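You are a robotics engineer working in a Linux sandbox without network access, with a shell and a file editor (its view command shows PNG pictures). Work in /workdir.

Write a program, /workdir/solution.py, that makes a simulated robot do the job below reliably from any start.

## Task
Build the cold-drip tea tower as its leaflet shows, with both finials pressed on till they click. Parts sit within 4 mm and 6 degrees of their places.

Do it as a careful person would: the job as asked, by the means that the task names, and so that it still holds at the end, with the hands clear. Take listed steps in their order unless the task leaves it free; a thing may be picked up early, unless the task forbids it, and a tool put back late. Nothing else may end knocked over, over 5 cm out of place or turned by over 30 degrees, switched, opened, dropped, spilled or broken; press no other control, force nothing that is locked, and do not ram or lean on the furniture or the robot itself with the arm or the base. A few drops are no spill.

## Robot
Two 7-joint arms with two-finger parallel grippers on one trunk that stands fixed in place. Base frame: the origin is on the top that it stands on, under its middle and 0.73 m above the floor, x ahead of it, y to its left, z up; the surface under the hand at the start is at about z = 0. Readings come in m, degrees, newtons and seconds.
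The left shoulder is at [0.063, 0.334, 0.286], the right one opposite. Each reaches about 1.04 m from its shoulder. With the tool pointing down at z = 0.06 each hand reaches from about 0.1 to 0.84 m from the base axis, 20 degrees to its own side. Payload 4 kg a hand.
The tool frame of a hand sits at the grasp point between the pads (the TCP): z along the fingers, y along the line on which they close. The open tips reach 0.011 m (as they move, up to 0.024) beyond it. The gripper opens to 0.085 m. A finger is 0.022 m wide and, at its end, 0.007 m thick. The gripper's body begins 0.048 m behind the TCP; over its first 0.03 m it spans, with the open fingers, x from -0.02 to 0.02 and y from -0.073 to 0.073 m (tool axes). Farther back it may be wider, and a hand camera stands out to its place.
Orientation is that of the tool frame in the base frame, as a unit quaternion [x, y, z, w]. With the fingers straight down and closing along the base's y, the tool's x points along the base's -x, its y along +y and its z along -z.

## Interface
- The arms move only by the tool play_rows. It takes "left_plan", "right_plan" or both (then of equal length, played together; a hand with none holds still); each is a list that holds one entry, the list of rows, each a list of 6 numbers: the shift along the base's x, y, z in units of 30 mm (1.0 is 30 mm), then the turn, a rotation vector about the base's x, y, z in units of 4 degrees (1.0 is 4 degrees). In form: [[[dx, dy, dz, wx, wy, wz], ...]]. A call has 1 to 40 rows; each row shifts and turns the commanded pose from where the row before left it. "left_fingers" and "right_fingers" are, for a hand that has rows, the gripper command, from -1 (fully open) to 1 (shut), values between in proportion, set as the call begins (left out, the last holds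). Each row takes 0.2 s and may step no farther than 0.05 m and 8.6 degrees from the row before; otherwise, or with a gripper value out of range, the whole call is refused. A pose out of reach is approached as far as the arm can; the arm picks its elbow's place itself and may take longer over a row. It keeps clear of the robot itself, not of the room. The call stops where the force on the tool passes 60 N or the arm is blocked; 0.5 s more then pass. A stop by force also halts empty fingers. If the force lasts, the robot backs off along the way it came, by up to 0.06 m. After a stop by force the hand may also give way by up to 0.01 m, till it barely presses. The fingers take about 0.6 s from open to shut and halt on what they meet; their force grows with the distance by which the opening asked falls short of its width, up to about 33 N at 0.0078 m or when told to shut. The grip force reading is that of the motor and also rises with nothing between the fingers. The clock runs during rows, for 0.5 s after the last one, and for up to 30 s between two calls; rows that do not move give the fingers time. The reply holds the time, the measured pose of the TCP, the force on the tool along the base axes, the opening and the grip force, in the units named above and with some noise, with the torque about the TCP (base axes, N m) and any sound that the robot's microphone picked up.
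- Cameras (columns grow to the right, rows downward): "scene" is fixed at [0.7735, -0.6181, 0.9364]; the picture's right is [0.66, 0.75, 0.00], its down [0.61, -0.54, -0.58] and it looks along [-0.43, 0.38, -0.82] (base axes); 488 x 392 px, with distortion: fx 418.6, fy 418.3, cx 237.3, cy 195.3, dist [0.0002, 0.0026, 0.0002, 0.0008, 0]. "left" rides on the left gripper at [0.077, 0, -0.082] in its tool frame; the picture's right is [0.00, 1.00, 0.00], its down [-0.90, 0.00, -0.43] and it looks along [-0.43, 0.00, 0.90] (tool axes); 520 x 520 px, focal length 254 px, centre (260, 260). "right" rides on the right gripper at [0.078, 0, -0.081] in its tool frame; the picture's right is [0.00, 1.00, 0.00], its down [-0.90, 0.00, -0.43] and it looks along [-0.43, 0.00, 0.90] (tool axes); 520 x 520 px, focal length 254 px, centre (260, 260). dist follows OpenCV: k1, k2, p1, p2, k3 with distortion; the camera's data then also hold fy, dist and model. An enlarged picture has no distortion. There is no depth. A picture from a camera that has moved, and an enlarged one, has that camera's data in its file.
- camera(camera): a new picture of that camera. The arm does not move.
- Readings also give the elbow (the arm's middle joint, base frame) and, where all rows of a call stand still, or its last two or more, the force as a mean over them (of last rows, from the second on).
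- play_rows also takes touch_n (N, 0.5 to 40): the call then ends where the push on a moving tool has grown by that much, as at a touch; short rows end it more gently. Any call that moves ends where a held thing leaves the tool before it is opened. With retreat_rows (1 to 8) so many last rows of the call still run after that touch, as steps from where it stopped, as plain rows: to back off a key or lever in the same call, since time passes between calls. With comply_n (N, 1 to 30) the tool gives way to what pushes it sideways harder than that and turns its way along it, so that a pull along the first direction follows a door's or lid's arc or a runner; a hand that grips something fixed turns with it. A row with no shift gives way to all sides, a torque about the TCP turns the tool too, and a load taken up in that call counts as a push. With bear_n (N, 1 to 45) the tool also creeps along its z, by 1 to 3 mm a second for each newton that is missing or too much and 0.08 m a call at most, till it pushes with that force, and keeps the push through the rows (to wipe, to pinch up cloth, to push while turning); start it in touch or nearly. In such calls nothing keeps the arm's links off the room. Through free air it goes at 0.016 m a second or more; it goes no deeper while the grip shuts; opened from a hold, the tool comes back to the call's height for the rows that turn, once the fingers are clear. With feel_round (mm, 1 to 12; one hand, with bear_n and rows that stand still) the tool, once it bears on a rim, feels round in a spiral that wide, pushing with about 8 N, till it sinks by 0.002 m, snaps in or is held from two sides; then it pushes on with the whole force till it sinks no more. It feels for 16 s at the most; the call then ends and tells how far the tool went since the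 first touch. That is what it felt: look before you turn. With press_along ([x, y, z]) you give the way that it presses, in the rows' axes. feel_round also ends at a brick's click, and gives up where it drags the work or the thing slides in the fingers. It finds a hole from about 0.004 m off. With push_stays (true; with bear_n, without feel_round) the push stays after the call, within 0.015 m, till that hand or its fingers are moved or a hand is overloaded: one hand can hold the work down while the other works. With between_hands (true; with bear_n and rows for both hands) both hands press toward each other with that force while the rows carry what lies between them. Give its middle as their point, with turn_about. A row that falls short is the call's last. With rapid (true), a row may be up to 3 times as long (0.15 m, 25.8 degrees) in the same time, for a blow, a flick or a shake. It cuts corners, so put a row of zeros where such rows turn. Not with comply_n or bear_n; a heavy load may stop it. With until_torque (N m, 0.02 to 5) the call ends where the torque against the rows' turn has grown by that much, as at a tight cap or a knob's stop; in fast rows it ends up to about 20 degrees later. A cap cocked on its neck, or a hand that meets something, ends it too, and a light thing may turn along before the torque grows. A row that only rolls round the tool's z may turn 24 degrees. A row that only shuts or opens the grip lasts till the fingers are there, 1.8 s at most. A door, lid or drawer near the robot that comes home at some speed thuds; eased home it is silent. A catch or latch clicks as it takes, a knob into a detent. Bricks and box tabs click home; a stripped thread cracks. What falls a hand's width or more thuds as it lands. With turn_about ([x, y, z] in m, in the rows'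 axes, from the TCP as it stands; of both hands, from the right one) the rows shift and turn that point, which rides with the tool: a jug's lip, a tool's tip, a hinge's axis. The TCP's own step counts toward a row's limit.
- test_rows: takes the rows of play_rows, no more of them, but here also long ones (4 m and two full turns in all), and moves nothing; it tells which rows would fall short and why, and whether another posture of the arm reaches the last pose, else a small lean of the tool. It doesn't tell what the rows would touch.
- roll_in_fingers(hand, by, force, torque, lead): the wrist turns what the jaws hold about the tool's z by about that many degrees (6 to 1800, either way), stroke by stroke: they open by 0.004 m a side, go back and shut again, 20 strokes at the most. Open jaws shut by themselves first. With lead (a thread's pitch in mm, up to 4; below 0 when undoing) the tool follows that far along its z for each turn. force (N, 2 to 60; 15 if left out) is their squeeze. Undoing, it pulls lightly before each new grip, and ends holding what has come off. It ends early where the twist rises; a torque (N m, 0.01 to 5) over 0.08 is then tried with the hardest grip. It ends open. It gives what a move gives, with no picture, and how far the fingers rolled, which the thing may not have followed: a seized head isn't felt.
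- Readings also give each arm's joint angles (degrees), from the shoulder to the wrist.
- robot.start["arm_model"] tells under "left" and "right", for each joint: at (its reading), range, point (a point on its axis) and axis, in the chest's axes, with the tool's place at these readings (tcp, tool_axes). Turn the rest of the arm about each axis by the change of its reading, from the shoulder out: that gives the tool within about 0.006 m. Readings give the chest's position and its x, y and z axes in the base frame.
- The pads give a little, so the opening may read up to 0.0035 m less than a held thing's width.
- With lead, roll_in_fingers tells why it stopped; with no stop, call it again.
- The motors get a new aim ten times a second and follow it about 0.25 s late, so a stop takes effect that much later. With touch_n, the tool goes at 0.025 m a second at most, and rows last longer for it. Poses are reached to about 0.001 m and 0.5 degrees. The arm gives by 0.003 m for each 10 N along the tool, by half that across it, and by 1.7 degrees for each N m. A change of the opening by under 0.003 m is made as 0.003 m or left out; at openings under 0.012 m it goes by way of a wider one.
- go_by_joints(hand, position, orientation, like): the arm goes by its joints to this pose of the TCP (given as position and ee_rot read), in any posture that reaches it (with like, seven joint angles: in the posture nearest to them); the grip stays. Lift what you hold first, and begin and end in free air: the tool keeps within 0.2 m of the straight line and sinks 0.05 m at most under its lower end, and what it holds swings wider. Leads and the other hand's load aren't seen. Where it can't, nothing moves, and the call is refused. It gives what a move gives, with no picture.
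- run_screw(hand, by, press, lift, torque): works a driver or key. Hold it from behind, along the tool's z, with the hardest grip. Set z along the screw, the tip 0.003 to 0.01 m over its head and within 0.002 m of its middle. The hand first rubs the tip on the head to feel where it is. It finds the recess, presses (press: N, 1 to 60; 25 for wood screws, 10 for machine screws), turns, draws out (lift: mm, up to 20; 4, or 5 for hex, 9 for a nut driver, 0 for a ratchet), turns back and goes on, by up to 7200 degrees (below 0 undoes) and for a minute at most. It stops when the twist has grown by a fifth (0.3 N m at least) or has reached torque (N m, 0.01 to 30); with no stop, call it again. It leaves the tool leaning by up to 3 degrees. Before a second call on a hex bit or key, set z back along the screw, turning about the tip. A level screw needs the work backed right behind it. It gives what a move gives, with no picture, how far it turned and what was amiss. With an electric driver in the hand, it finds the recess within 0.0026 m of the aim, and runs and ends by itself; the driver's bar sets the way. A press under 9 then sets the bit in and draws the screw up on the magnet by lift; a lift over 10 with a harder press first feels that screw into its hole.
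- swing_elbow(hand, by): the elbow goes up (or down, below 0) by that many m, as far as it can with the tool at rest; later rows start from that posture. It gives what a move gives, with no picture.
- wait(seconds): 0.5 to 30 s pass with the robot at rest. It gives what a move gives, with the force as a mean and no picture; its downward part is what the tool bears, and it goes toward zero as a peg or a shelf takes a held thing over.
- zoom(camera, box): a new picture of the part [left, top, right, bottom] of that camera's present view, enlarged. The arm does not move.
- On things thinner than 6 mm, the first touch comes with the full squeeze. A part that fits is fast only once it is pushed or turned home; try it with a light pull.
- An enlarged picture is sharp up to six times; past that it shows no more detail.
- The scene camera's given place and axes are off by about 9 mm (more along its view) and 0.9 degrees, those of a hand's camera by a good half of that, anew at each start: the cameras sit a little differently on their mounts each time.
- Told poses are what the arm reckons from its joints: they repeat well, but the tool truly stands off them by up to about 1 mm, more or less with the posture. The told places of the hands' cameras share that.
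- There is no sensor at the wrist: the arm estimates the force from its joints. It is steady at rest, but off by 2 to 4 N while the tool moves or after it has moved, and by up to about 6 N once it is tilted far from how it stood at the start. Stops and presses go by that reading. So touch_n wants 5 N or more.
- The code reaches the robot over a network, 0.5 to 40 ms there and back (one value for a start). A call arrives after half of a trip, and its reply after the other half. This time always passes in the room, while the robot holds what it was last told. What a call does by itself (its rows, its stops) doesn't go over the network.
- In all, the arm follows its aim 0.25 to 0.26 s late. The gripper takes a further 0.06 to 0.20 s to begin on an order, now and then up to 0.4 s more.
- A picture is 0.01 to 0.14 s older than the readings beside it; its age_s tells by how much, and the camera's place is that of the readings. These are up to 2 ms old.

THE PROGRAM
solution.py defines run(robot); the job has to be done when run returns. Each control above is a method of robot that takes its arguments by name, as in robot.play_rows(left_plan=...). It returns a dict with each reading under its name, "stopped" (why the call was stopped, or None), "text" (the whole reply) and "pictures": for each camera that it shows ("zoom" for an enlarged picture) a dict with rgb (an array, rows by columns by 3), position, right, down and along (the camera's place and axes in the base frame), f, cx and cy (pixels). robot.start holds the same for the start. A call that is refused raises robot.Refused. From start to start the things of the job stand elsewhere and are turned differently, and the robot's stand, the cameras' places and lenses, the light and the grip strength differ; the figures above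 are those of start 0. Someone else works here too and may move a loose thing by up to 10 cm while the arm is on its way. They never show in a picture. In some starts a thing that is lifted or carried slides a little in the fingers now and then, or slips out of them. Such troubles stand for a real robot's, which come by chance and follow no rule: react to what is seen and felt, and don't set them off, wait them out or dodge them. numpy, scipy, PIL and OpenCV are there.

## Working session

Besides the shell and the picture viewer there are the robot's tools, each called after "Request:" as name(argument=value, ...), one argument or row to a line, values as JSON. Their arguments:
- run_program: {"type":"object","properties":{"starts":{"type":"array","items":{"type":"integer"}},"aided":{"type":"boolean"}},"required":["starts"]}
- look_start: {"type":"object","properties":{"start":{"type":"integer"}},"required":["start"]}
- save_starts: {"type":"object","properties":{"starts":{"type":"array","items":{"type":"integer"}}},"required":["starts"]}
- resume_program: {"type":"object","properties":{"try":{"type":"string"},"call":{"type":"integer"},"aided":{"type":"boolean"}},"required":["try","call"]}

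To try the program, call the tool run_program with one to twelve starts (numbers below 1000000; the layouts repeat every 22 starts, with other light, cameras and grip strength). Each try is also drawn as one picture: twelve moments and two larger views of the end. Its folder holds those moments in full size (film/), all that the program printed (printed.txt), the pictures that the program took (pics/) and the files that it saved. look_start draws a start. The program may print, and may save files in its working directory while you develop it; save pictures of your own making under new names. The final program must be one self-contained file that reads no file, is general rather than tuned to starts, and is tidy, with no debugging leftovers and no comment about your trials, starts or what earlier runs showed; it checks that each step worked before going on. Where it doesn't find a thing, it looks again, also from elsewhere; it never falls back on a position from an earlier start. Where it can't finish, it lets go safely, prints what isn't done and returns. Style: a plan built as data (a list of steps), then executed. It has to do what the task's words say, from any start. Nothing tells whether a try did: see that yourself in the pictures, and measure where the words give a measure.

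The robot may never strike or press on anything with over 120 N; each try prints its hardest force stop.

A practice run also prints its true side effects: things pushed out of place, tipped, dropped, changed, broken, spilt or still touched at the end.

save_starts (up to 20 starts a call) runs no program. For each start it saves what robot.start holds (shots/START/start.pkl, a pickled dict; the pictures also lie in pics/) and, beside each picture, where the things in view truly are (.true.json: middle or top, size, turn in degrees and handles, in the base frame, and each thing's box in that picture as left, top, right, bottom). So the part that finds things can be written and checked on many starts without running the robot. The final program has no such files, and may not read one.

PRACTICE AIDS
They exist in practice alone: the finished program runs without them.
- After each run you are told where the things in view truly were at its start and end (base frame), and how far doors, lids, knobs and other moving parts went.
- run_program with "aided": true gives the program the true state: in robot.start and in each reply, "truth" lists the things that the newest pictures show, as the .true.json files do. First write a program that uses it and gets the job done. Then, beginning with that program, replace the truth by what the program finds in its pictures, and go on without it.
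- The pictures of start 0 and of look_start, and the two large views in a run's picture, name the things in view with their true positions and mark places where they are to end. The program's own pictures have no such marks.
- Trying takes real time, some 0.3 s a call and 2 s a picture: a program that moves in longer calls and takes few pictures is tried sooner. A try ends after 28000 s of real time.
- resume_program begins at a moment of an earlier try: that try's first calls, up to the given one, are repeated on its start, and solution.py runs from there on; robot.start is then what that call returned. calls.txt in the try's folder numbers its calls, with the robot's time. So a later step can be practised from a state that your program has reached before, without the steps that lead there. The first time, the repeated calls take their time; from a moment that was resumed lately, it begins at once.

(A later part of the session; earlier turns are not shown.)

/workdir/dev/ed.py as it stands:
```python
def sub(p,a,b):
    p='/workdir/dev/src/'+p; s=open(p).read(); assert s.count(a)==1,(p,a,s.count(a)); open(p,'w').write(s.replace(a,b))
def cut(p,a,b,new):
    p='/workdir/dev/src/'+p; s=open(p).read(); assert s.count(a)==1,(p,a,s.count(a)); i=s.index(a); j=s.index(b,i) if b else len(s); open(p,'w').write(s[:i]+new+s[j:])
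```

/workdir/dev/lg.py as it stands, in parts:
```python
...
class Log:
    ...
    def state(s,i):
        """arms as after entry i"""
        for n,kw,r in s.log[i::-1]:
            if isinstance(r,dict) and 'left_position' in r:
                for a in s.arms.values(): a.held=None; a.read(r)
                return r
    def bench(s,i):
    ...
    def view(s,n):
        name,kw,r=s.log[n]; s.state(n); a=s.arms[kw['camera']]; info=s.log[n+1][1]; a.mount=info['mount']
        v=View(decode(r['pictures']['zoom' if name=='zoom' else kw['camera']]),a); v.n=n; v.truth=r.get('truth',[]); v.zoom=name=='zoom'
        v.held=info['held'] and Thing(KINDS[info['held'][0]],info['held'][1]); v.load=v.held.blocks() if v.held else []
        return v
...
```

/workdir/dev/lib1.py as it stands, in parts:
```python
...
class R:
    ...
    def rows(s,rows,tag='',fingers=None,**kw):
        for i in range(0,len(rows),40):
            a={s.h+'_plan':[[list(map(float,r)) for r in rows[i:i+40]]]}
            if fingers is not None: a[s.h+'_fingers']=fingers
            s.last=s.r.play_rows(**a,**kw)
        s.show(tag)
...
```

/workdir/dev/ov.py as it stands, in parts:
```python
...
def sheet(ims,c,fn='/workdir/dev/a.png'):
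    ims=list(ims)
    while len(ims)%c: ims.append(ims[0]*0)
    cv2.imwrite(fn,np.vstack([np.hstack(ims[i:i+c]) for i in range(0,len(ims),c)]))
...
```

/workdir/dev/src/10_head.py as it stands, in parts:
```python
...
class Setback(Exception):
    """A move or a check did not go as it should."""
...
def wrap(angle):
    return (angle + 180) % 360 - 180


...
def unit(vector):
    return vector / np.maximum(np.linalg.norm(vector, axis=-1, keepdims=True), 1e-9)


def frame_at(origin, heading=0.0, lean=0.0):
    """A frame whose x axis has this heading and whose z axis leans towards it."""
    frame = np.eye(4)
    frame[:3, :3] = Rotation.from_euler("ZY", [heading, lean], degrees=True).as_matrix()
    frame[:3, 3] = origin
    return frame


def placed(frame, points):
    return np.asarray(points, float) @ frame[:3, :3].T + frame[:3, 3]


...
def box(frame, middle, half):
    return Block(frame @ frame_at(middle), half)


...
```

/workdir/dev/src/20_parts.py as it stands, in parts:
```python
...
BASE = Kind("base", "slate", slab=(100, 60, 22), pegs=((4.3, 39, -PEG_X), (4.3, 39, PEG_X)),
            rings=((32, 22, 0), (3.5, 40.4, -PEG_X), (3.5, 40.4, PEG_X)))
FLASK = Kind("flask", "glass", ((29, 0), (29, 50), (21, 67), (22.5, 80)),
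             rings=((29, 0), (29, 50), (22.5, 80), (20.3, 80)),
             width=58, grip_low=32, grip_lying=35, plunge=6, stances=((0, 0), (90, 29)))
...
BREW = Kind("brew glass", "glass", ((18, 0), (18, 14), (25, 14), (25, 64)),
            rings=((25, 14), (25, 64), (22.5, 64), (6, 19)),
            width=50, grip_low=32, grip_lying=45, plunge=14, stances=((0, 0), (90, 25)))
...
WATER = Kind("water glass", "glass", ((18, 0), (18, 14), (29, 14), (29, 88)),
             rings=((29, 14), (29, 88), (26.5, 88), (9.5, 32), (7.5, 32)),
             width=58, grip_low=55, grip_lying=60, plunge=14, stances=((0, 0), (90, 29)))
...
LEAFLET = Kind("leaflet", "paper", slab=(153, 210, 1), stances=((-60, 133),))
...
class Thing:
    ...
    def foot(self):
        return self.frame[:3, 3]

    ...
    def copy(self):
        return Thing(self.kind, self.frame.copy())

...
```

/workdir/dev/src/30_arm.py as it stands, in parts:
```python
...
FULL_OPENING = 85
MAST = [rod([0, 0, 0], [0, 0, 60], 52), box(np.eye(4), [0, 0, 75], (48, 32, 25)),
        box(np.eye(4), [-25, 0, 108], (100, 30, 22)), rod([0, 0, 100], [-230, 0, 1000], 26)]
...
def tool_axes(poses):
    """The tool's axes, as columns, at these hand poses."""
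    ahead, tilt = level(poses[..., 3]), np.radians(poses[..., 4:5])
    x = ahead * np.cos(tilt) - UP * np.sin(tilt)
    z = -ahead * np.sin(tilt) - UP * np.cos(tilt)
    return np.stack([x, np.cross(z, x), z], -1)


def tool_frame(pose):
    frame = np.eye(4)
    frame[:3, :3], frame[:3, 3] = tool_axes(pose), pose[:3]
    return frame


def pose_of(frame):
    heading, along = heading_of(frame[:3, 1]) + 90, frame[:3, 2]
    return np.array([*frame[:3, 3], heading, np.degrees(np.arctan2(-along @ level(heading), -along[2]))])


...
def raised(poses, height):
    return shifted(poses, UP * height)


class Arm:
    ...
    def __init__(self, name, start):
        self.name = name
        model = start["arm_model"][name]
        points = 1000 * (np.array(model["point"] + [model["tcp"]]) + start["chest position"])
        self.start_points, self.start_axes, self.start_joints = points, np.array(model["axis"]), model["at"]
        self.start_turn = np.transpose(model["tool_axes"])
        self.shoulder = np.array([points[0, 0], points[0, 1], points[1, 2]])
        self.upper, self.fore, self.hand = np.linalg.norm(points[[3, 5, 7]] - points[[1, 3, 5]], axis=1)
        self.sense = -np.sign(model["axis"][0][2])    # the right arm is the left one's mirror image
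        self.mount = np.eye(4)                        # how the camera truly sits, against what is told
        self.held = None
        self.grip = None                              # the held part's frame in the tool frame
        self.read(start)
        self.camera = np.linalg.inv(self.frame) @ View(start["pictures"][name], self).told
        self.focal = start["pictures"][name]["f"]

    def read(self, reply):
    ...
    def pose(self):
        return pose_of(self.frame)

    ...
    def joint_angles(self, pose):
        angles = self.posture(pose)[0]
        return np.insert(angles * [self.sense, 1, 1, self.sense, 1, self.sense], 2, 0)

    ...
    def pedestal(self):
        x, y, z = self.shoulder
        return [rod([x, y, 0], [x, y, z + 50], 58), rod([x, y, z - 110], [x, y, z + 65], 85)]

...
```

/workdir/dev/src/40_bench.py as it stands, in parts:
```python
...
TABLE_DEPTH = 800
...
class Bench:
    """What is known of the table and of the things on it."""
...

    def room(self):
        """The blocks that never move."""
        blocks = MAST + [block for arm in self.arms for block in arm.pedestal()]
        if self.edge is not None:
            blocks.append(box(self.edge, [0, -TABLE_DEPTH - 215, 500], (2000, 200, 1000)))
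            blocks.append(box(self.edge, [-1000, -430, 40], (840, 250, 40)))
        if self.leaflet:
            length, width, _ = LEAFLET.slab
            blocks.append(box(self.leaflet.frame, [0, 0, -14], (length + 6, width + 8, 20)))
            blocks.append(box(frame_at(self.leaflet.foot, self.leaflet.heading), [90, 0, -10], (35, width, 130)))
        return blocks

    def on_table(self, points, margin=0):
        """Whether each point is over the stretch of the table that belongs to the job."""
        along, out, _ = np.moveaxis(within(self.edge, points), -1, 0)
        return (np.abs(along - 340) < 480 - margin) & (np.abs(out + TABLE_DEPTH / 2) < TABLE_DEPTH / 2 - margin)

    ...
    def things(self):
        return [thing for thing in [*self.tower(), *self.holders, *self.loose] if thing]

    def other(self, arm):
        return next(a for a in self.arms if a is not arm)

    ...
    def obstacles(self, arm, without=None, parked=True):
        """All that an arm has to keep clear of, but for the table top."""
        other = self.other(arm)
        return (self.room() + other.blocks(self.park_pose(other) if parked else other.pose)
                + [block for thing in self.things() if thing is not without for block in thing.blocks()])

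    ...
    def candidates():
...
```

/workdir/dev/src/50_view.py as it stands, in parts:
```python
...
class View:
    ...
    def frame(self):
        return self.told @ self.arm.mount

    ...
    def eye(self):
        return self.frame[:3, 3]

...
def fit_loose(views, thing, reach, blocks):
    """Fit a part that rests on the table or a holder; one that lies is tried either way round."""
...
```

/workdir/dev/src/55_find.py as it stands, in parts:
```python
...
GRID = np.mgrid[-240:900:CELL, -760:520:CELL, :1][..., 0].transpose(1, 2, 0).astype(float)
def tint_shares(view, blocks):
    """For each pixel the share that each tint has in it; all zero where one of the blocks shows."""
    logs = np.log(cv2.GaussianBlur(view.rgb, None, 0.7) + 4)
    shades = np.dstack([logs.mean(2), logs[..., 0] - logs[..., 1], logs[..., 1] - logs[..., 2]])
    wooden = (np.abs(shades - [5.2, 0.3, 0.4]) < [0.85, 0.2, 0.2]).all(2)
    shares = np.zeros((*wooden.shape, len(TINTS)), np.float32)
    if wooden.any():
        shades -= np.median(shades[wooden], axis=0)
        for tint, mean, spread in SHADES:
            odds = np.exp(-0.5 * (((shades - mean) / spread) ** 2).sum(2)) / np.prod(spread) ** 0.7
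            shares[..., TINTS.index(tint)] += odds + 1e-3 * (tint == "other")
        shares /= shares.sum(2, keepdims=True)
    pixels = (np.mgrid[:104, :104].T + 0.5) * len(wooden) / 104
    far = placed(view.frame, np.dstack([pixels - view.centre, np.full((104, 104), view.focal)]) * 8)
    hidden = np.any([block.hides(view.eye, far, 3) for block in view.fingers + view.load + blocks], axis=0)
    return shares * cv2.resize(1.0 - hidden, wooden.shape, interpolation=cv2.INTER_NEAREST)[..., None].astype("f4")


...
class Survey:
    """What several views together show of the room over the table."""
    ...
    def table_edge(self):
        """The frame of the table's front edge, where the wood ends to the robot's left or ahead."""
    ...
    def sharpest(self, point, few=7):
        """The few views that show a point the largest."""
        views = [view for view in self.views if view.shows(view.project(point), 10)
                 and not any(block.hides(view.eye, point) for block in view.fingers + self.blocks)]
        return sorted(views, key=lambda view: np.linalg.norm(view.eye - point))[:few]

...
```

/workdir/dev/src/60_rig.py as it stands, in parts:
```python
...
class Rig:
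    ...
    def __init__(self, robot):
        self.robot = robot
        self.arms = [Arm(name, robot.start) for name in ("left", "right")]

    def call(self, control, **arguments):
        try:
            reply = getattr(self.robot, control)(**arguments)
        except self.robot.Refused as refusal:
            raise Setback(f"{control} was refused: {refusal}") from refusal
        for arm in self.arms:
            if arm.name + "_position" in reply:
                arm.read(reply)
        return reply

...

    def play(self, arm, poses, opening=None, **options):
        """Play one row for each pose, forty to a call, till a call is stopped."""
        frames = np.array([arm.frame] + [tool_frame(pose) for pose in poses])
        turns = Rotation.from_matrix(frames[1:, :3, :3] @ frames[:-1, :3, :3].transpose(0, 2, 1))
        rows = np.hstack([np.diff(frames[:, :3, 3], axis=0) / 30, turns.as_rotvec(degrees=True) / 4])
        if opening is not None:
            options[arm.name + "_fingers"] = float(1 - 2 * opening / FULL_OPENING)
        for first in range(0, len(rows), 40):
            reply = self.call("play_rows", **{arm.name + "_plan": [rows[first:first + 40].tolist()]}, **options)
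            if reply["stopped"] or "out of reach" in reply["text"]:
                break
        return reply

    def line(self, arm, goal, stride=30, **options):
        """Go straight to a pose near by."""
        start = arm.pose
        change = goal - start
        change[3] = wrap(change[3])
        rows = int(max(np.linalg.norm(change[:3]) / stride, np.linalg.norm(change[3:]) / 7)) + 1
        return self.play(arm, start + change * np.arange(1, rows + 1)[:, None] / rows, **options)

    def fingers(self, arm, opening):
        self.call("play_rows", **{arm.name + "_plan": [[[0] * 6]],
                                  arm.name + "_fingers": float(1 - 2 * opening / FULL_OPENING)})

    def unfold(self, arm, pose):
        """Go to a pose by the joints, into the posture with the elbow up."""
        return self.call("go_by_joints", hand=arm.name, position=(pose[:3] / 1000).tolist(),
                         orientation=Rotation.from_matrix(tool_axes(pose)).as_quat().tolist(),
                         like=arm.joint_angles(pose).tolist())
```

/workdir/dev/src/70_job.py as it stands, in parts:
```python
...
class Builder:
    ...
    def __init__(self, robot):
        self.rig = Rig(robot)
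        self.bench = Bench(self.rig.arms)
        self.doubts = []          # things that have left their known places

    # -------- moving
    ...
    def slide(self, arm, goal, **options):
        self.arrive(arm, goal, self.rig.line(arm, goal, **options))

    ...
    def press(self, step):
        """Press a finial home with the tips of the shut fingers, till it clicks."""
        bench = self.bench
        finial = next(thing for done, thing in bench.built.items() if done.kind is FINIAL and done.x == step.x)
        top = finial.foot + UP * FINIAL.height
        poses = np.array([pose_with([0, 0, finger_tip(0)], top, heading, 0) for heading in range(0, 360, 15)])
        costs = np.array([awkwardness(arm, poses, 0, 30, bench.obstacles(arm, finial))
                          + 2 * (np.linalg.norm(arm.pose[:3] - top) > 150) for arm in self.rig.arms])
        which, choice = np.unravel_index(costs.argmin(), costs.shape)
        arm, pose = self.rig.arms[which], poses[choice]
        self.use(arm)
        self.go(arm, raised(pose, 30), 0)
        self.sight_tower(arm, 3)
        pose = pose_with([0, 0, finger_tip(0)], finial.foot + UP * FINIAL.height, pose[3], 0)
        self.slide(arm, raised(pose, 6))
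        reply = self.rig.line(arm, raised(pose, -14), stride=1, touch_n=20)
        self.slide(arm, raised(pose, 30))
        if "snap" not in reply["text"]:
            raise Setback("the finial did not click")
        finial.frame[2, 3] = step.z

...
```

```bash
cd /workdir/dev; awk '$1>=525 && $1<=680' /tmp/l.txt | grep -v " zoom " | cut -c1-260; grep -n "camera\|zoom" /tmp/l.txt | wc -l
```

```text
525    fit sight finial 1 q 0.53 [2.1 1.1 0. ] [ 1.4 -0.  -0.1]
526 play l 1  t431 [367.6 -27.8  77.9  35.  -42.1] o39.8 f [ 1. -1. -1.] q3 6  
527 play l 11 {'touch_n': 8} t434 [368.  -27.6  27.2  35.  -41.8] o39.8 f [ 1. -1.  1.] q3 7  
530    fit sight finial 1 q 0.81 [-0.   0.6  0. ] [ 0.5 -0.  -0. ]
531    fit sight finial 1 q 0.58 [1.5 1.8 0. ] [ 1.9 -0.  -0.2]
532 play l 1  t435 [367.1 -26.7  27.1  34.3 -42.1] o39.8 f [ 0. -0. -0.] q3 7  
533 play l 1 {'fingers': 1.0} t436 [367.2 -26.7  26.9  34.3 -42.1] o21.1 f [ 0. -1.  0.] q3 7  
536    fit pick finial 1 q 0.77 [-0.1  0.8  0. ] [-0.1  0.   0. ]
537 play l 6  t438 [366.9 -26.5  77.   34.2 -42. ] o21.1 f [ 1. -1. -1.] q3 6  
538 ## line_up 
539 play l 34  t445 [373.7  95.6 316.2 222.3  43.3] o21.1 f [ 1. -1. -1.] q3 -29  
542    fit sight_tower base 10 q 0.69 [-0.  -0.3  0. ] [0.  0.  0.3]
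543 play l 2  t446 [373.4  96.3 290.1 223.2  43.6] o21.1 f [ 1. -1. -0.] q3 -29  
546    fit sight_tower base 10 q 0.65 [ 0.  -0.4  0. ] [ 0.   0.  -0.1]
549    fit line_up brass column 1 q 0.69 [1.3 1.1 0. ] [ 0.  0. -0.]
550    fit feel_in_hand finial 1 q 0.84 [0.2 0.5 2.5] [-0.  -2.9 -0. ]
551 play l 1  t448 [374.6  96.6 272.4 223.2  43.4] o21.1 f [ 0. -0.  1.] q3 -28  
552 play l 8 {'touch_n': 8} t450 [374.7  96.2 252.8 222.6  43.7] o21.1 f [ 1. -0.  5.] q3 -28  
553 ## let_go 
554 play l 1 {'fingers': 0.06} t451 [374.5  95.9 252.9 222.6  43.7] o39.8 f [ 1. -1. -1.] q3 -28  
555 play l 4  t452 [374.9  97.1 300.1 222.6  43.2] o39.8 f [ 1. -1.  0.] q3 -29  
558    fit inspect finial 1 q 0.82 [-0.2 -0.6  0. ] [ 0.  0. -0.]
559 ## press panel 6: press the finial (first)
560 play l 17 {'fingers': 1.0} t456 [386.4 105.3 306.5 -29.7  -0.1] o0.0 f [ 0. -0.  1.] q3 -11  
563    fit sight_tower base 11 q 0.62 [-1.1  1.6  0. ] [ 0.   0.  -0.5]
564 play l 1  t457 [384.5 107.3 281.4 -29.9   0.5] o0.0 f [-0. -2.  2.] q3 -11  
565 play l 20 {'touch_n': 20} t462 [385.4 106.8 274.3 -30.1  -0.5] o0.0 f [-2. -1.  2.] q3 -11 stopped in row 20 (left hand): the force on the to ['heard: snap']
566 play l 2  t463 [384.  107.3 305.6 -30.1  -0. ] o0.0 f [-1. -0.  1.] q3 -11  
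567 ## seat panel 6: seat the finial (second)
568 ## pick 
569 play l 21  t468 [219.2 674.3 430.1  65.3   0.1] o0.0 f [ 0. -2.  2.] q3 35  
570 go_b l 0  t470 [219.3 674.3 430.1  65.3   0.3] o0.0 f [0. 1. 1.] q3 5  
571 play r 25 {'fingers': 0.06} t476 [189.1 121.8 158.7 155.8   0.2] o40.6 f [ 1.  1. -0.] q3 -10  
574    fit sight finial 1 q 0.50 [-3.9  0.4  0. ] [18.1  0.  -1.4]
575    fit sight finial 1 q 0.45 [-11.5  -6.9   0. ] [23.   0.  -1.8]
576 ## pick 
577 play r 4 {'fingers': 0.06} t477 [181.2 118.1 160.6 137.5  -0.3] o40.6 f [0. 2. 2.] q3 -6  
580    fit sight finial 1 q 0.48 [1.9 1.9 0. ] [ 2.   0.  -0.2]
581    fit sight finial 1 q 0.81 [-2.   2.1  0. ] [ 9.7 -0.  -0.8]
582 ## shift 
583 ## pick 
584 play r 4 {'fingers': 0.06} t479 [175.  128.4 159.9 120.    0.1] o40.6 f [0. 0. 0.] q3 -2  
587    fit sight finial 1 q 0.80 [ 0.  -0.2  0. ] [-0.1 -0.   0. ]
588    fit sight finial 1 q 0.41 [-2.1 -5.   0. ] [-1.6 -0.   0.1]
589 play r 13  t483 [174.1 127.9  75.6 120.3   0.1] o40.6 f [0. 1. 0.] q3 -0  
592    fit sight finial 1 q 0.82 [-0.4 -0.6  0. ] [-0.2 -0.   0. ]
593    fit sight finial 1 q 0.48 [ 0.3 -0.9  0. ] [ 3.5  0.  -0.3]
594 play r 1  t484 [174.2 128.2  76.6 120.3  -0. ] o40.6 f [-0.  1.  1.] q3 -0  
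595 play r 11 {'touch_n': 8} t486 [174.7 128.3  25.9 120.3  -0.2] o40.6 f [-0. -0.  0.] q3 -1  
598    fit sight finial 1 q 0.79 [ 0.7 -0.   0. ] [ 1.5  0.  -0.1]
599    fit sight finial 1 q 0.58 [3.8 0.3 0. ] [ 6.9  0.  -0.5]
600 play r 1  t487 [174.6 128.2  25.9 118.7   0. ] o40.6 f [-1. -1.  0.] q3 -0  
601 play r 1 {'fingers': 1.0} t488 [174.6 128.3  26.1 118.8   0. ] o21.5 f [-1. -1.  1.] q3 -0  
604    fit pick finial 1 q 0.71 [-1.2 -0.9  0. ] [-0.6 -0.   0. ]
605 play r 5  t490 [174.6 128.3  76.1 118.7   0. ] o21.5 f [ 1.  0. -2.] q3 -1  
606 play r 22  t496 [205.2 -20.5  75.9 120.1   0.1] o21.5 f [ 0. -0.  1.] q3 6  
607 play r 18 {'touch_n': 8} t500 [204.7 -20.5  26.  119.6  -0.1] o21.5 f [ 0. -1.  4.] q3 6  
608 ## let_go 
609 play r 1 {'fingers': 0.06} t501 [204.6 -20.6  26.  119.6  -0.2] o40.2 f [ 1. -0. -1.] q3 6  
610 play r 3  t502 [204.8 -20.4  64.2 119.6  -0.2] o40.2 f [0. 0. 0.] q3 8  
611 ## pick 
612 play r 6 {'fingers': 0.06} t504 [201.2 -17.1 159.9 128.1  30. ] o40.2 f [-1.  1.  0.] q3 22  
615    fit sight finial 1 q 0.76 [-2.2 -0.8  0. ] [-0.4 -0.   0. ]
616    fit sight finial 1 q 0.49 [-2.5 -4.4  0. ] [-10.8  -0.    0.9]
617 play r 4  t506 [197.2 -18.4  78.1 128.5  30.3] o40.2 f [-2.  2.  0.] q3 19  
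620    fit sight finial 1 q 0.74 [-0.5  0.4  0. ] [-2.8 -0.   0.2]
621    fit sight finial 1 q 0.54 [ 1.1 -0.5  0. ] [ 2.   0.  -0.2]
622 play r 1  t506 [197.4 -18.9  78.6 130.9  30.2] o40.2 f [ 0. -0. -1.] q3 19  
623 play r 11 {'touch_n': 8} t509 [196.4 -18.9  28.  131.4  29.8] o40.2 f [-2.  2.  1.] q3 19  
626    fit sight finial 1 q 0.68 [ 0.1 -2.1  0. ] [ 5.8  0.  -0.5]
627    fit sight finial 1 q 0.56 [-0.7  2.1  0. ] [-5.6 -0.   0.5]
628 play r 1  t510 [198.5 -19.2  29.3 125.1  30.1] o40.2 f [-1. -0.  1.] q3 19  
629 play r 1 {'fingers': 1.0} t511 [198.6 -19.1  29.1 125.1  30.1] o20.7 f [ 0. -0.  1.] q3 19  
632    fit pick finial 1 q 0.62 [ 2.9 -2.4  0. ] [ 0.7  0.  -0.1]
633 play r 5  t513 [198.6 -19.1  79.4 125.1  29.8] o20.7 f [-2.  1.  0.] q3 19  
634 ## line_up 
635 play r 33  t520 [251.8 145.8 315.3  -2.6 -55. ] o20.7 f [ 1.  0. -1.] q3 16  
638    fit sight_tower base 11 q 0.68 [-0.3 -1.8  0. ] [0.  0.  0.5]
639 play r 2  t521 [250.3 142.8 290.3  -2.  -55.3] o20.7 f [-1.  1.  0.] q3 16  
642    fit sight_tower base 11 q 0.65 [ 0.8 -1.6  0. ] [ 0.   0.  -0.2]
645    fit line_up brass column 1 q 0.64 [-0.9  1.4  0. ] [0. 0. 0.]
646    fit feel_in_hand finial 1 q 0.66 [ 1.6 -0.6 -7.2] [-0.  -2.8  0. ]
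647 play r 1  t522 [251.4 143.4 272.7  -2.6 -55.3] o20.7 f [-1. -0.  0.] q3 16  
648 play r 8 {'touch_n': 8} t524 [251.  143.7 249.1  -2.6 -55.2] o20.7 f [ 0. -0.  4.] q3 16  
649 ## let_go 
650 play r 1 {'fingers': 0.06} t526 [250.8 143.6 248.8  -2.6 -55.2] o39.8 f [ 0. -0.  2.] q3 16  
651 play r 4  t527 [250.6 143.  298.9  -2.6 -55.2] o39.8 f [ 1.  1. -0.] q3 16  
654    fit inspect finial 1 q 0.69 [ 3.2 -4.   0. ] [ 0.  0. -0.]
655 ## press panel 6: press the finial (second)
656 play r 18 {'fingers': 1.0} t531 [270.3 138.1 306.2  59.7  -0.1] o0.0 f [-2. -2.  1.] q3 -12  
659    fit sight_tower base 12 q 0.59 [-0.3 -0.4  0. ] [ 0.   0.  -0.1]
660 play r 1  t532 [271.2 136.6 281.3  60.3   0.2] o0.0 f [ 1.  1. -1.] q3 -12  
661 play r 20 {'touch_n': 20} t537 [272.  138.3 274.1  60.3  -0.7] o0.0 f [ 0. -3. 18.] q3 -12  ['heard: snap']
662 play r 2  t538 [270.5 136.  294.1  59.8   0.3] o0.0 f [-0. -0.  0.] q3 -12  
663 !! {'text': 'the right hand was held up: out of reach', 'where': ['press', 'slide', 'arrive']}
664 ## recover the right hand was held up: out of reach
665 ## search 
666 ## press panel 6: press the finial (second)
667 play r 2 {'fingers': 1.0} t539 [270.8 136.1 306.1  59.8   0.3] o0.0 f [-1.  0. -2.] q3 -12  
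670    fit sight_tower base 12 q 0.60 [-0.4  0.6  0. ] [0. 0. 0.]
671 play r 1  t540 [270.6 137.7 282.5  60.3   0.3] o0.0 f [ 2. -1. -1.] q3 -12  
672 play r 21 {'touch_n': 20} t544 [271.  138.8 274.4  60.   -0.4] o0.0 f [2. 1. 2.] q3 -12 stopped in row 21 (right hand): the force on the t 
673 play r 2  t545 [270.6 136.6 306.1  60.    0.1] o0.0 f [-1.  1.  0.] q3 -12  
674 !! {'text': 'the finial did not click', 'where': ['press']}
675 ## recover the finial did not click
676 ## search 
677 ## press panel 6: press the finial (second)
678 play r 2 {'fingers': 1.0} t546 [270.2 138.3 306.2  60.    0.2] o0.0 f [-1.  0.  0.] q3 -12  
141
```

```bash
cd /workdir/dev; cat > t9.py <<'E'
from lg import *
L=Log('017_start23'); cmd={h:L.arms[h].frame.copy() for h in L.arms}; out=[]
for i,(n,kw,r) in enumerate(L.log):
    if not isinstance(r,dict): continue
    L.state(i)
    if n=='go_by_joints':
        h=kw['hand']; cmd[h]=np.eye(4); cmd[h][:3,3]=np.array(kw['position'])*1000; cmd[h][:3,:3]=Rotation.from_quat(kw['orientation']).as_matrix(); rows=[]
    elif n=='play_rows':
        h='left' if 'left_plan' in kw else 'right'; rows=np.array(kw[h+'_plan'][0])
        for x in rows: cmd[h][:3,3]+=x[:3]*30; cmd[h][:3,:3]=Rotation.from_rotvec(x[3:]*4,degrees=True).as_matrix()@cmd[h][:3,:3]
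    else: continue
    A=L.arms[h]; e=np.r_[A.frame[:3,3]-cmd[h][:3,3],Rotation.from_matrix(A.frame[:3,:3]@cmd[h][:3,:3].T).as_rotvec(degrees=True)]
    if 129<i<300: print(i,n[:4],h[0],len(rows),(np.sum(rows,0)*[30,30,30,4,4,4]).round(1) if len(rows) else '','err',e.round(1),'STOP' if r['stopped'] else '')
    if r['stopped']: cmd[h]=A.frame.copy()
E
python t9.py
```

```text
131 play r 9 [-113.4  -59.7   61.5   -0.1    0.3  -58.4] err [-0.1 -0.5  0.4  0.  -0.3  0. ] 
132 play l 39 [  32.8 -794.2 -270.8    0.     0.2 -124.7] err [-0.5 -0.2 -1.7  0.2 -0.  -0.1] 
133 go_b l 0  err [-0.1 -0.4 -0.2  0.1  0.1  0.2] 
137 play l 3 [  3.2   4.  -36.2  -0.2  -0.1   0. ] err [-0.1 -0.   0.  -0.1  0.2  0.1] 
141 play l 1 [ 0.6 -0.1 -0.2  0.2 -0.1  0.1] err [-0.4  0.2  0.4  0.1 -0.1  0.1] 
142 play l 15 [  0.3  -0.3 -70.4  -0.2   0.3   0. ] err [-0.5  0.4 -0.3 -0.1 -0.1  0.1] 
146 play l 1 [-0.6  0.3  0.7  0.3 -0.   0. ] err [-0.4  0.5  0.3  0.3  0.2  0.1] 
147 play l 1 [0 0 0 0 0 0] err [-0.5  0.3  0.4  0.2  0.1  0.1] 
151 play l 8 [ 0.  0. 70. -0.  0.  0.] err [0.1 0.2 0.7 0.2 0.1 0.1] 
153 play l 24 [ 70.  239.3   1.7  -0.1   0.1  27.5] err [-0.6  0.4 -0.1  0.3  0.1  0.2] 
157 play l 2 [  0.7  -0.3 -24.2  -0.1   0.1  -0.1] err [-0.1  0.7 -0.   0.4  0.   0.2] 
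165 play l 1 [ -0.4  -0.2 -17.1  -0.1   0.1  -0.1] err [ 0.2 -0.2 -0.4  0.1  0.2  0.3] 
166 play l 7 [ -0.3   0.8 -18.6   0.3  -0.2  -0.1] err [-0.4  0.1  4.5  0.1  0.1 -0.1] STOP
168 play l 1 [0 0 0 0 0 0] err [ 0.   0.   0.  -0.   0.  -0.1] 
169 play l 5 [ 0.   0.  60.  -0.1  0.1  0. ] err [ 0.7 -0.1  0.2 -0.  -0.1  0. ] 
175 play l 17 [337.9 180.7  45.1  -0.2  -0.2   2.9] err [ 0.7 -0.1 -0.2 -0.4 -0.1  0.2] 
179 play l 2 [-0.4 -0.2  0.4  0.3 -0.1 -0.2] err [ 0.3 -0.2  1.  -0.1 -0.4  0.3] 
183 play l 1 [-0.3 -0.4 -1.2 -0.3  0.3 -0.1] err [ 0.5 -0.6  0.8 -0.2 -0.3 -0.1] 
184 play l 16 [ -0.2   0.3 -76.8   0.1  -0.    0.4] err [ 0.8 -1.3  0.6 -0.1 -0.   0. ] 
188 play l 1 [-0.7  1.2  0.2 -0.1 -0.3 -0.1] err [ 1.2 -0.7  0.2 -0.3 -0.1  0.2] 
189 play l 1 [0 0 0 0 0 0] err [ 1.  -1.   0.1 -0.3  0.1  0.2] 
193 play l 8 [ 0.   0.  77.   0.2 -0.1  0. ] err [ 0.1 -0.8  0.2 -0.  -0.1  0.2] 
195 play l 18 [-277.2 -199.6   37.9   -0.3    0.1   12.3] err [ 0.4 -1.1  0.2 -0.2 -0.  -0.2] 
199 play l 3 [ -0.6   0.4 -56.    0.2  -0.1   0.4] err [ 0.9 -0.9  0.5  0.  -0.2 -0.2] 
207 play l 1 [ -0.9  -0.  -17.3  -0.2   0.2  -0.1] err [ 1.1 -0.7  0.3 -0.2 -0.1 -0.1] 
208 play l 11 [ -0.2  -0.2 -30.8   0.2  -0.1  -0.1] err [ 0.6 -0.4  5.  -0.3 -0.   0. ] STOP
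210 play l 1 [0 0 0 0 0 0] err [ 0.   0.  -0.1  0.   0.1 -0. ] 
211 play l 5 [ 0.   0.  67.   0.1 -0.  -0. ] err [ 0.3 -0.5  0.2  0.3 -0.1  0. ] 
217 play l 17 [206.3 179.7  -5.3  -0.4   0.2  77.5] err [ 0.5  0.2 -0.4 -0.1  0.1 -0.1] 
221 play l 2 [-0.3 -1.7  0.6  0.3  0.2  0.1] err [ 0.6 -0.8  0.4 -0.1  0.2 -0.3] 
225 play l 1 [ 0.4  1.9 -0.8  0.1 -0.1  0.2] err [ 0.6 -0.3  0.3  0.1  0.2  0. ] 
226 play l 16 [ -0.   -0.4 -76.9  -0.3  -0.   -0.3] err [ 0.1  0.7 -0.4  0.4  0.2 -0.2] 
230 play l 1 [-0.7 -2.8  0.7 -0.3 -0.   0.2] err [0.5 0.3 0.2 0.1 0.2 0.1] 
231 play l 1 [0 0 0 0 0 0] err [0.5 0.2 0.6 0.1 0.2 0.1] 
235 play l 8 [ 0.   0.  77.   0.1  0.1 -0. ] err [0.1 0.3 0.1 0.  0.1 0.1] 
237 go_b l 0  err [-0.5 -0.1 -0.1  0.1 -0.2 -0.2] 
238 play l 19 [-320.3 -138.9   85.6   -0.     0.2  -77.7] err [-0.1 -0.5  0.1  0.2  0.1  0.1] 
242 play l 4 [   0.1   -0.4 -103.2   -0.3   -0.2   -0. ] err [ 0.2  0.2  0.2  0.  -0.1  0.2] 
250 play l 1 [ -0.4  -0.6 -17.1   0.2   0.2  -0.3] err [-0.3  0.3 -0.5  0.1  0.1 -0.1] 
251 play l 11 [  0.5  -0.1 -30.3  -0.1  -0.2   0.3] err [-0.7 -0.6  4.3  0.1 -0.1  0.3] STOP
253 play l 1 [0 0 0 0 0 0] err [ 0.  -0.1  0.   0.   0.   0. ] 
254 play l 5 [ 0.  0. 67.  0.  0. -0.] err [0.3 0.6 0.5 0.  0.  0. ] 
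260 play l 14 [344.2 -35.8 -20.5   0.    0.   23.4] err [ 0.3  0.8 -0.2 -0.   0.2 -0.1] 
264 play l 3 [ -0.4   2.7 -67.4   0.   -0.2   0.1] err [ 0.3  0.5 -0.5 -0.1  0.3 -0.2] 
268 play l 1 [ 0.3 -0.1  0.3  0.1 -0.1 -0.3] err [-0.2  0.6 -0.1 -0.1 -0.1 -0.1] 
269 play l 13 [  0.6  -0.1 -60.4  -0.    0.5  -0.1] err [-0.4  1.2  0.  -0.2 -0.  -0. ] 
273 play l 1 [-0.5 -0.2 -0.2  0.1 -0.1 -0.1] err [ 0.1  1.4  0.4 -0.3  0.1  0.1] 
274 play l 1 [0 0 0 0 0 0] err [-0.3  0.6 -0.3 -0.3  0.1 -0.1] 
278 play l 6 [ 0.   0.  60.   0.1  0.  -0. ] err [-0.5  1.4 -0.3 -0.2  0.3  0.1] 
280 play l 13 [-269.5   61.1  117.    -0.2   -0.2  -23.7] err [-1.2  0.6 -0.3  0.1  0.1 -0.3] 
284 play l 3 [-15.3 -46.4 -25.   -0.2   0.3   0.5] err [-0.6  1.  -1.   0.1  0.2 -0. ] 
293 play l 1 [ -0.4  -0.7 -16.3   0.   -0.1  -0.1] err [-0.5  1.3 -0.2 -0.1  0.  -0.2] 
294 play l 14 [ -0.1  -0.4 -39.8   0.2   0.2   0.2] err [ 0.   0.9  4.6 -0.2  0.1 -0.4] STOP
296 play l 1 [0 0 0 0 0 0] err [-0.8  0.4  0.1  0.   0.   0. ] 
297 play l 4 [ 0.   0.  50.   0.1 -0.  -0. ] err [-0.9  0.6  0.3 -0.1  0.   0. ] 
```

```bash
cd /workdir/dev; cat > t9.py <<'E'
from lg import *
L=Log('017_start23'); cmd={h:L.arms[h].frame.copy() for h in L.arms}; seq={h:[[]] for h in L.arms}; gb=[]; zero=[]
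for i,(n,kw,r) in enumerate(L.log[:655]):
    if not isinstance(r,dict): continue
    L.state(i)
    if n=='go_by_joints':
        h=kw['hand']; cmd[h]=np.eye(4); cmd[h][:3,3]=np.array(kw['position'])*1000; cmd[h][:3,:3]=Rotation.from_quat(kw['orientation']).as_matrix(); rows=[]; seq[h].append([])
    elif n=='play_rows':
        h='left' if 'left_plan' in kw else 'right'; rows=np.array(kw[h+'_plan'][0])
        for x in rows: cmd[h][:3,3]+=x[:3]*30; cmd[h][:3,:3]=Rotation.from_rotvec(x[3:]*4,degrees=True).as_matrix()@cmd[h][:3,:3]
    else: continue
    A=L.arms[h]; e=np.r_[A.frame[:3,3]-cmd[h][:3,3],Rotation.from_matrix(A.frame[:3,:3]@cmd[h][:3,:3].T).as_rotvec(degrees=True)]
    if n=='go_by_joints': gb.append(e)
    if r['stopped']: cmd[h]=A.frame.copy(); seq[h].append([])
    elif len(rows) and not rows.any():
        if seq[h][-1]: zero.append(e-seq[h][-1][-1])
    else: seq[h][-1].append(e)
S=[np.array(s) for h in seq for s in seq[h] if len(s)>1]
for m in (1,2,3,5,8): d=np.vstack([s[m:]-s[:-m] for s in S]); print(m,len(d),np.sqrt((d**2).mean(0)))
print('gb',np.sqrt(np.mean(np.square(gb),0)),'zero',np.sqrt(np.mean(np.square(zero),0)))
# readings in picture replies
d=[]
for i,(n,kw,r) in enumerate(L.log):
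    if n=='zoom': L.state(i-1); a=L.arms[kw['camera']]; p=a.pose; L.state(i); d.append(a.pose-p)
print(np.sqrt(np.mean(np.square(d),0)),[k for k in r] if isinstance(r,dict) else '',[list(r) for n,kw,r in L.log if n=='zoom'][0])
E
python t9.py
```

```text
1 154 [0.47 0.51 0.91 0.22 0.23 0.19]
2 133 [0.51 0.56 0.94 0.26 0.22 0.22]
3 116 [0.46 0.52 1.12 0.27 0.24 0.23]
5 89 [0.57 0.52 1.19 0.29 0.25 0.24]
8 57 [0.51 0.64 1.41 0.36 0.23 0.24]
gb [0.34 0.33 0.32 0.1  0.15 0.16] zero [0.22 0.29 0.27 0.05 0.06 0.05]
[0. 0. 0. 0. 0.] ['stopped', 'text', 'time', 'left_position', 'left_ee_rot', 'left_wrist_force', 'left_moment', 'left_opening', 'left_gripper_force', 'left_joint angles', 'left_elbow', 'right_position', 'right_ee_rot', 'right_wrist_force', 'right_moment', 'right_opening', 'right_gripper_force', 'right_joint angles', 'right_elbow', "right joints allow a turn about the tool's z of", 'chest position', 'chest axes', 'truth', 'pictures'] ['stopped', 'text', '1.62 times; it has an f, cx and cy of its own', 'truth', 'pictures']
```

```bash
cd /workdir/dev; cat > t9.py <<'E'
from lg import *
L=Log('017_start25'); vs=[L.view(i) for i,(n,kw,r) in enumerate(L.log) if n=='camera']; b=Bench(list(L.arms.values())); print(len(vs))
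for n in (11,len(vs)):
    sv=Survey(vs[:n],b.room()); b.edge=sv.table_edge(); sv=Survey(vs[:n],b.room())
    for k in (LEAFLET,BASE): print([(round(float(c),2),t.foot,round(t.heading)) for c,t in sv.candidates(k,k.stances[0],b.on_table(GRID),2)])
sheet([cv2.resize(v.rgb[:,:,::-1].astype('u1'),(330,330),interpolation=cv2.INTER_AREA) for v in vs[:12]],6)
L=Log('017_start23'); vs=[L.view(i) for i,(n,kw,r) in enumerate(L.log[:93]) if n=='camera']; b=L.bench(93)
print([t.kind.name for t in b.loose])
blocks=b.room()+b.base.blocks(); sv=Survey(vs,blocks)
for k in (FLASK,BREW,WATER):
    for c,t in sv.candidates(k,k.stances[0],b.on_table(GRID),4):
        f=t.foot.copy(); q=fit_loose(sv.sharpest(t.middle),t,8,blocks); print(k.name,'%.2f %.2f'%(c,q),f,t.foot)
E
python t9.py
```

```text
29
[(0.15, array([ 256., -608.,  133.]), 30), (0.11, array([ 128., -416.,  133.]), 36)]
[(0.64, array([ 304., -320.,    0.]), 42), (0.22, array([ 368., -256.,    0.]), 46)]
[(0.24, array([ 156., -604.,  133.]), -135), (0.1, array([ -28., -444.,  133.]), 90)]
[(0.66, array([ 308., -320.,    0.]), 46), (0.2, array([ 372., -256.,    0.]), 42)]
['column rack', 'shelf rest', 'shelf rest', 'lid', 'brass column', 'brass column', 'shelf', 'finial', 'shelf', 'leaf basket', 'walnut column', 'finial', 'walnut column', 'water glass', 'drip needle', 'brew glass']
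flask 0.39 0.27 [104. 156.   0.] [ 95.27 157.94   0.  ]
flask 0.36 0.28 [ 240. -120.    0.] [ 250.99 -125.2     0.  ]
flask 0.31 0.23 [328. 304.   0.] [335.27 311.15   0.  ]
flask 0.18 0.20 [148. 156.   0.] [144.99 152.27   0.  ]
brew glass 0.35 0.27 [108. 156.   0.] [107.51 156.98   0.  ]
brew glass 0.32 0.24 [ 240. -124.    0.] [ 249.15 -115.91    0.  ]
brew glass 0.31 0.39 [328. 304.   0.] [327.36 309.36   0.  ]
brew glass 0.19 0.17 [ 280. -124.    0.] [ 270.94 -116.53    0.  ]
water glass 0.48 0.25 [ 252. -120.    0.] [ 252.18 -111.59    0.  ]
water glass 0.39 0.40 [108. 156.   0.] [103.33 156.7    0.  ]
water glass 0.24 0.18 [152. 156.   0.] [147.61 152.57   0.  ]
water glass 0.22 0.22 [332. 300.   0.] [335.17 309.05   0.  ]
```

View /workdir/dev/a.png

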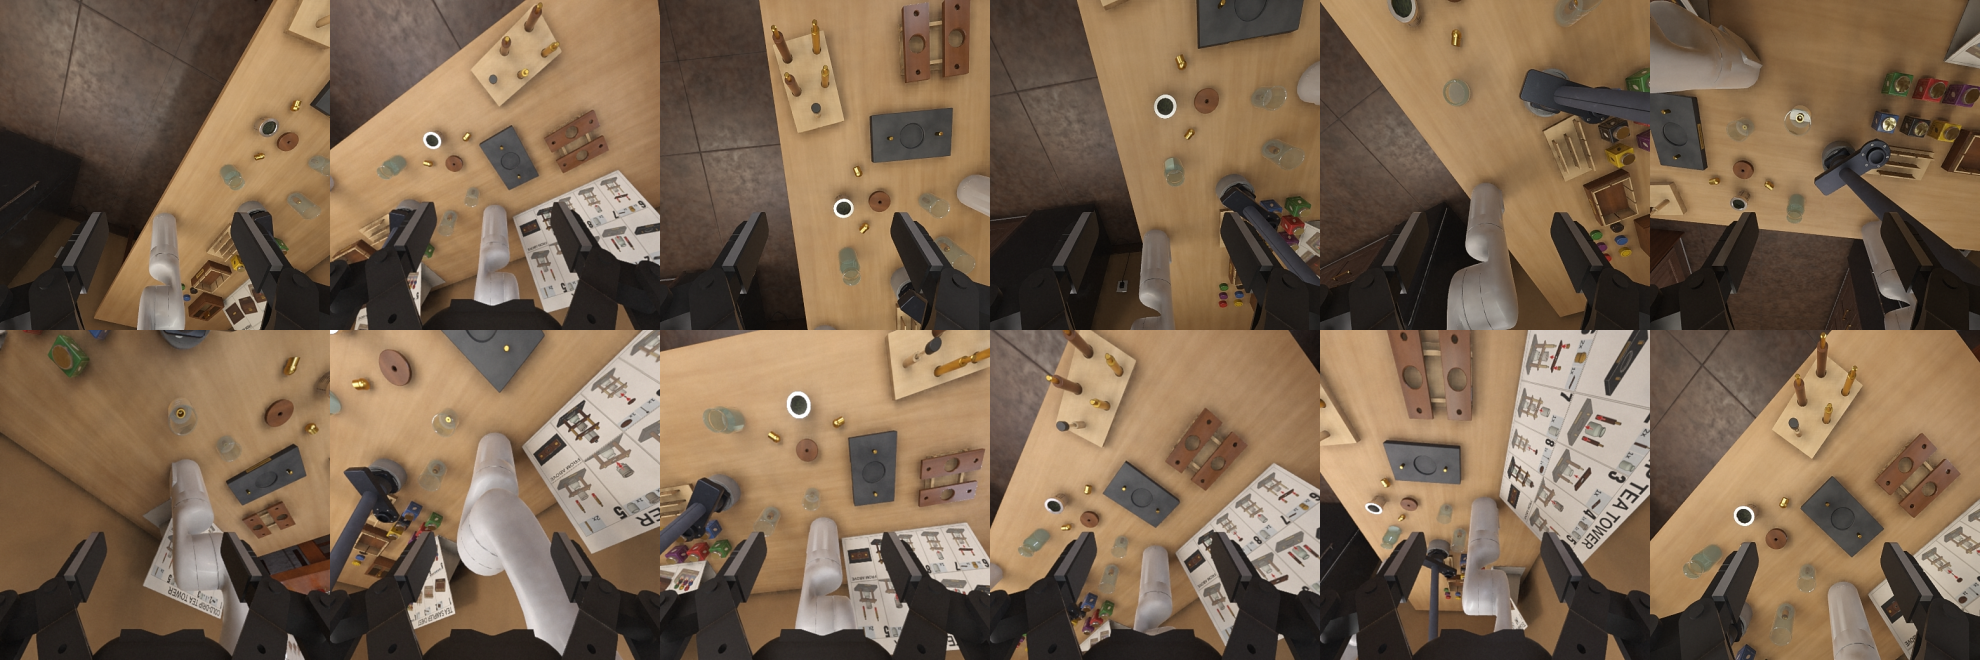

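```bash
cd /workdir/dev; python - <<'E'
from ed import *
cut('40_bench.py','    def room(self):','    def on_table','''    def fixtures(self):
        """The blocks of what stands fast on the table."""
        blocks = MAST + [block for arm in self.arms for block in arm.pedestal()]
        if self.leaflet:
            length, width, _ = LEAFLET.slab
            blocks.append(box(self.leaflet.frame, [0, 0, -14], (length + 6, width + 8, 20)))
            blocks.append(box(frame_at(self.leaflet.foot, self.leaflet.heading), [90, 0, -10], (35, width, 130)))
        return blocks

    def bounds(self):
        """The blocks of the wall and of the stretch of the table that holds other people's things."""
        if self.edge is None:
            return []
        return [box(self.edge, [0, -TABLE_DEPTH - 215, 500], (2000, 200, 1000)),
                box(self.edge, [-1000, -430, 40], (840, 250, 40))]

''')
sub('40_bench.py','(self.room() + other.blocks(','(self.fixtures() + self.bounds() + other.blocks(')
p='/workdir/dev/src/70_job.py'; s=open(p).read().replace('.room()','.fixtures()'); open(p,'w').write(s)
sub('55_find.py','''    far = placed(view.frame, np.dstack([pixels - view.centre, np.full((104, 104), view.focal)]) * 8)
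''','''    rays = unit(np.dstack([pixels - view.centre, np.full((104, 104), view.focal)])) @ view.frame[:3, :3].T
    far = view.eye + rays * view.eye[2] / np.maximum(-rays[..., 2:], 0.1)
''')
cut('60_rig.py','    def play(self','    def fingers','''    def play(self, arm, poses, opening=None, **options):
        """Play one row for each pose, forty to a call, till a call is stopped."""
        frames = np.array([arm.aim] + [tool_frame(pose) for pose in poses])
        turns = Rotation.from_matrix(frames[1:, :3, :3] @ frames[:-1, :3, :3].transpose(0, 2, 1))
        rows = np.hstack([np.diff(frames[:, :3, 3], axis=0) / 30, turns.as_rotvec(degrees=True) / 4])
        if opening is not None:
            options[arm.name + "_fingers"] = float(1 - 2 * opening / FULL_OPENING)
        for first in range(0, len(rows), 40):
            reply = self.call("play_rows", **{arm.name + "_plan": [rows[first:first + 40].tolist()]}, **options)
            if reply["stopped"] or "out of reach" in reply["text"] or "bear_n" in options:
                arm.aim = arm.frame
                return reply
        astray = np.linalg.norm(arm.frame[:3, 3] - frames[-1, :3, 3]) > 2 and "touch_n" not in options
        arm.aim = arm.frame if astray else frames[-1]
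        return reply

    def line(self, arm, goal, stride=30, **options):
        """Go straight to a pose near by."""
        start = pose_of(arm.aim)
        change = goal - start
        change[3] = wrap(change[3])
        rows = int(max(np.linalg.norm(change[:3]) / stride, np.linalg.norm(change[3:]) / 7)) + 1
        return self.play(arm, start + change * np.arange(1, rows + 1)[:, None] / rows, **options)

''')
cut('60_rig.py','        return self.call("go_by_joints"',None,'''        reply = self.call("go_by_joints", hand=arm.name, position=(pose[:3] / 1000).tolist(),
                          orientation=Rotation.from_matrix(tool_axes(pose)).as_quat().tolist(),
                          like=arm.joint_angles(pose).tolist())
        arm.aim = arm.frame if reply["stopped"] else tool_frame(pose)
        return reply
''')
sub('60_rig.py','''        for arm in self.arms:
            if arm.name''','''        self.snaps += "heard: snap" in reply["text"]
        for arm in self.arms:
            if arm.name''')
sub('60_rig.py','''for name in ("left", "right")]
''','''for name in ("left", "right")]
        self.snaps = 0            # how often a push fit was heard to go home
''')
sub('30_arm.py','''        self.read(start)
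''','''        self.read(start)
        self.aim = self.frame                         # where the tool was last told to go
''')
sub('70_job.py','''        reply = self.rig.line(arm, raised(pose, -14), stride=1, touch_n=20)
        self.slide(arm, raised(pose, 30))
        if "snap" not in reply["text"]:
            raise Setback("the finial did not click")
''','''        for force in (18, 26, 34):
            if self.rig.snaps > self.clicked:
                break
            self.rig.line(arm, raised(pose, -force), stride=1.2, touch_n=force)
            self.slide(arm, raised(pose, 6))
        self.slide(arm, raised(pose, 30))
        if self.rig.snaps == self.clicked:
            raise Setback("the finial did not click")
        self.clicked = self.rig.snaps
''')
sub('70_job.py','''        self.doubts = []          # things that have left their known places
''','''        self.clicked = 0          # the snaps that are accounted for
''')
E
sed -i 's/\.room()/.fixtures()/g' t9.py; python t9.py; python t7.py; ./mk.sh
```

```text
29
[(0.41, array([ 156., -608.,  133.]), -135), (0.17, array([ -76., -580.,  133.]), -54)]
[(0.64, array([ 304., -320.,    0.]), 42), (0.22, array([ 368., -256.,    0.]), 46)]
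[(0.56, array([ 156., -604.,  133.]), -135), (0.18, array([ -68., -552.,  133.]), 12)]
[(0.66, array([ 308., -320.,    0.]), 46), (0.21, array([ 240., -380.,    0.]), 39)]
['column rack', 'shelf rest', 'shelf rest', 'lid', 'brass column', 'brass column', 'shelf', 'finial', 'shelf', 'leaf basket', 'walnut column', 'finial', 'walnut column', 'water glass', 'drip needle', 'brew glass']
flask 0.39 0.27 [104. 156.   0.] [ 95.27 157.94   0.  ]
flask 0.36 0.40 [ 260. -124.    0.] [ 254.87 -120.25    0.  ]
flask 0.31 0.23 [328. 304.   0.] [335.27 311.15   0.  ]
flask 0.18 0.20 [148. 156.   0.] [144.99 152.27   0.  ]
brew glass 0.35 0.27 [108. 156.   0.] [107.51 156.98   0.  ]
brew glass 0.31 0.39 [328. 304.   0.] [327.36 309.36   0.  ]
brew glass 0.29 0.24 [ 240. -124.    0.] [ 249.15 -115.91    0.  ]
brew glass 0.25 0.22 [264. -92.   0.] [ 257.04 -102.51    0.  ]
water glass 0.51 0.24 [ 252. -124.    0.] [ 259.67 -117.05    0.  ]
water glass 0.39 0.40 [108. 156.   0.] [103.33 156.7    0.  ]
water glass 0.24 0.18 [152. 156.   0.] [147.61 152.57   0.  ]
water glass 0.22 0.22 [332. 300.   0.] [335.17 309.05   0.  ]
22 14s [] lid 2 she 3 bra 3 she 3 bra 4 fin 1/0 lea 1 wal 2 wal 3 fin 1/3 dri 2 fla 1 bre 1 wat 1
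23 12s [] lid 1 she 2 bra 4 fin 1/0 bra 2 fin 1/0 lea 1 she 3 wal 2 wal 3 bre 2 wat 2 dri 2 fla 3
24 12s ['water glass'] lid 1 she 1 bra 4 she 2 bra 5 wal 3 fin 1/1 wal 5 lea 2 fin 2/162 bre 2 fla 2 dri 2
25 13s [] lid 2 she 1 fin 3/1 bra 1 lea 2 she 1 bra 3 wal 2 wal 1 fin 1/15 bre 0 fla 3 dri 1 wat 1
26 13s [] lid 0 she 1 she 1 fin 2/0 lea 1 bra 1 bra 2 fin 1/0 wal 1 wal 1 wat 3 fla 2 bre 0 dri 2
27 14s [] lid 2 bra 1 bra 1 she 2 fin 1/0 she 1 lea 2 wal 1 fin 3/161 bre 2 dri 1 fla 3 wat 2 wal 7
28 12s [] lid 1 wal 2 bra 5 she 2 wal 2 fin 1/0 she 1 fin 2/1 bra 3 lea 2 dri 2 bre 2 wat 2 fla 4
29 13s [] lid 1 she 1 she 1 bra 1 bra 1 wal 1 fin 1/1 wal 1 lea 1 dri 1 fin 7/10 bre 0 wat 1 fla 3
30 12s [] lid 1 bra 4 fin 1/0 she 1 she 1 bra 3 fin 1/1 lea 1 wal 3 wal 3 bre 2 dri 2 wat 2 fla 1
31 13s [] she 2 lid 1 bra 2 she 1 bra 1 fin 1/2 wal 2 wal 2 fin 2/5 lea 1 dri 1 bre 0 wat 1 fla 3
32 14s [] she 2 she 2 bra 2 wal 2 bra 1 lea 1 lid 1 fin 3/167 dri 2 wat 2 bre 2 fin 3/148 fla 1 wal 11
1591 solution.py
```

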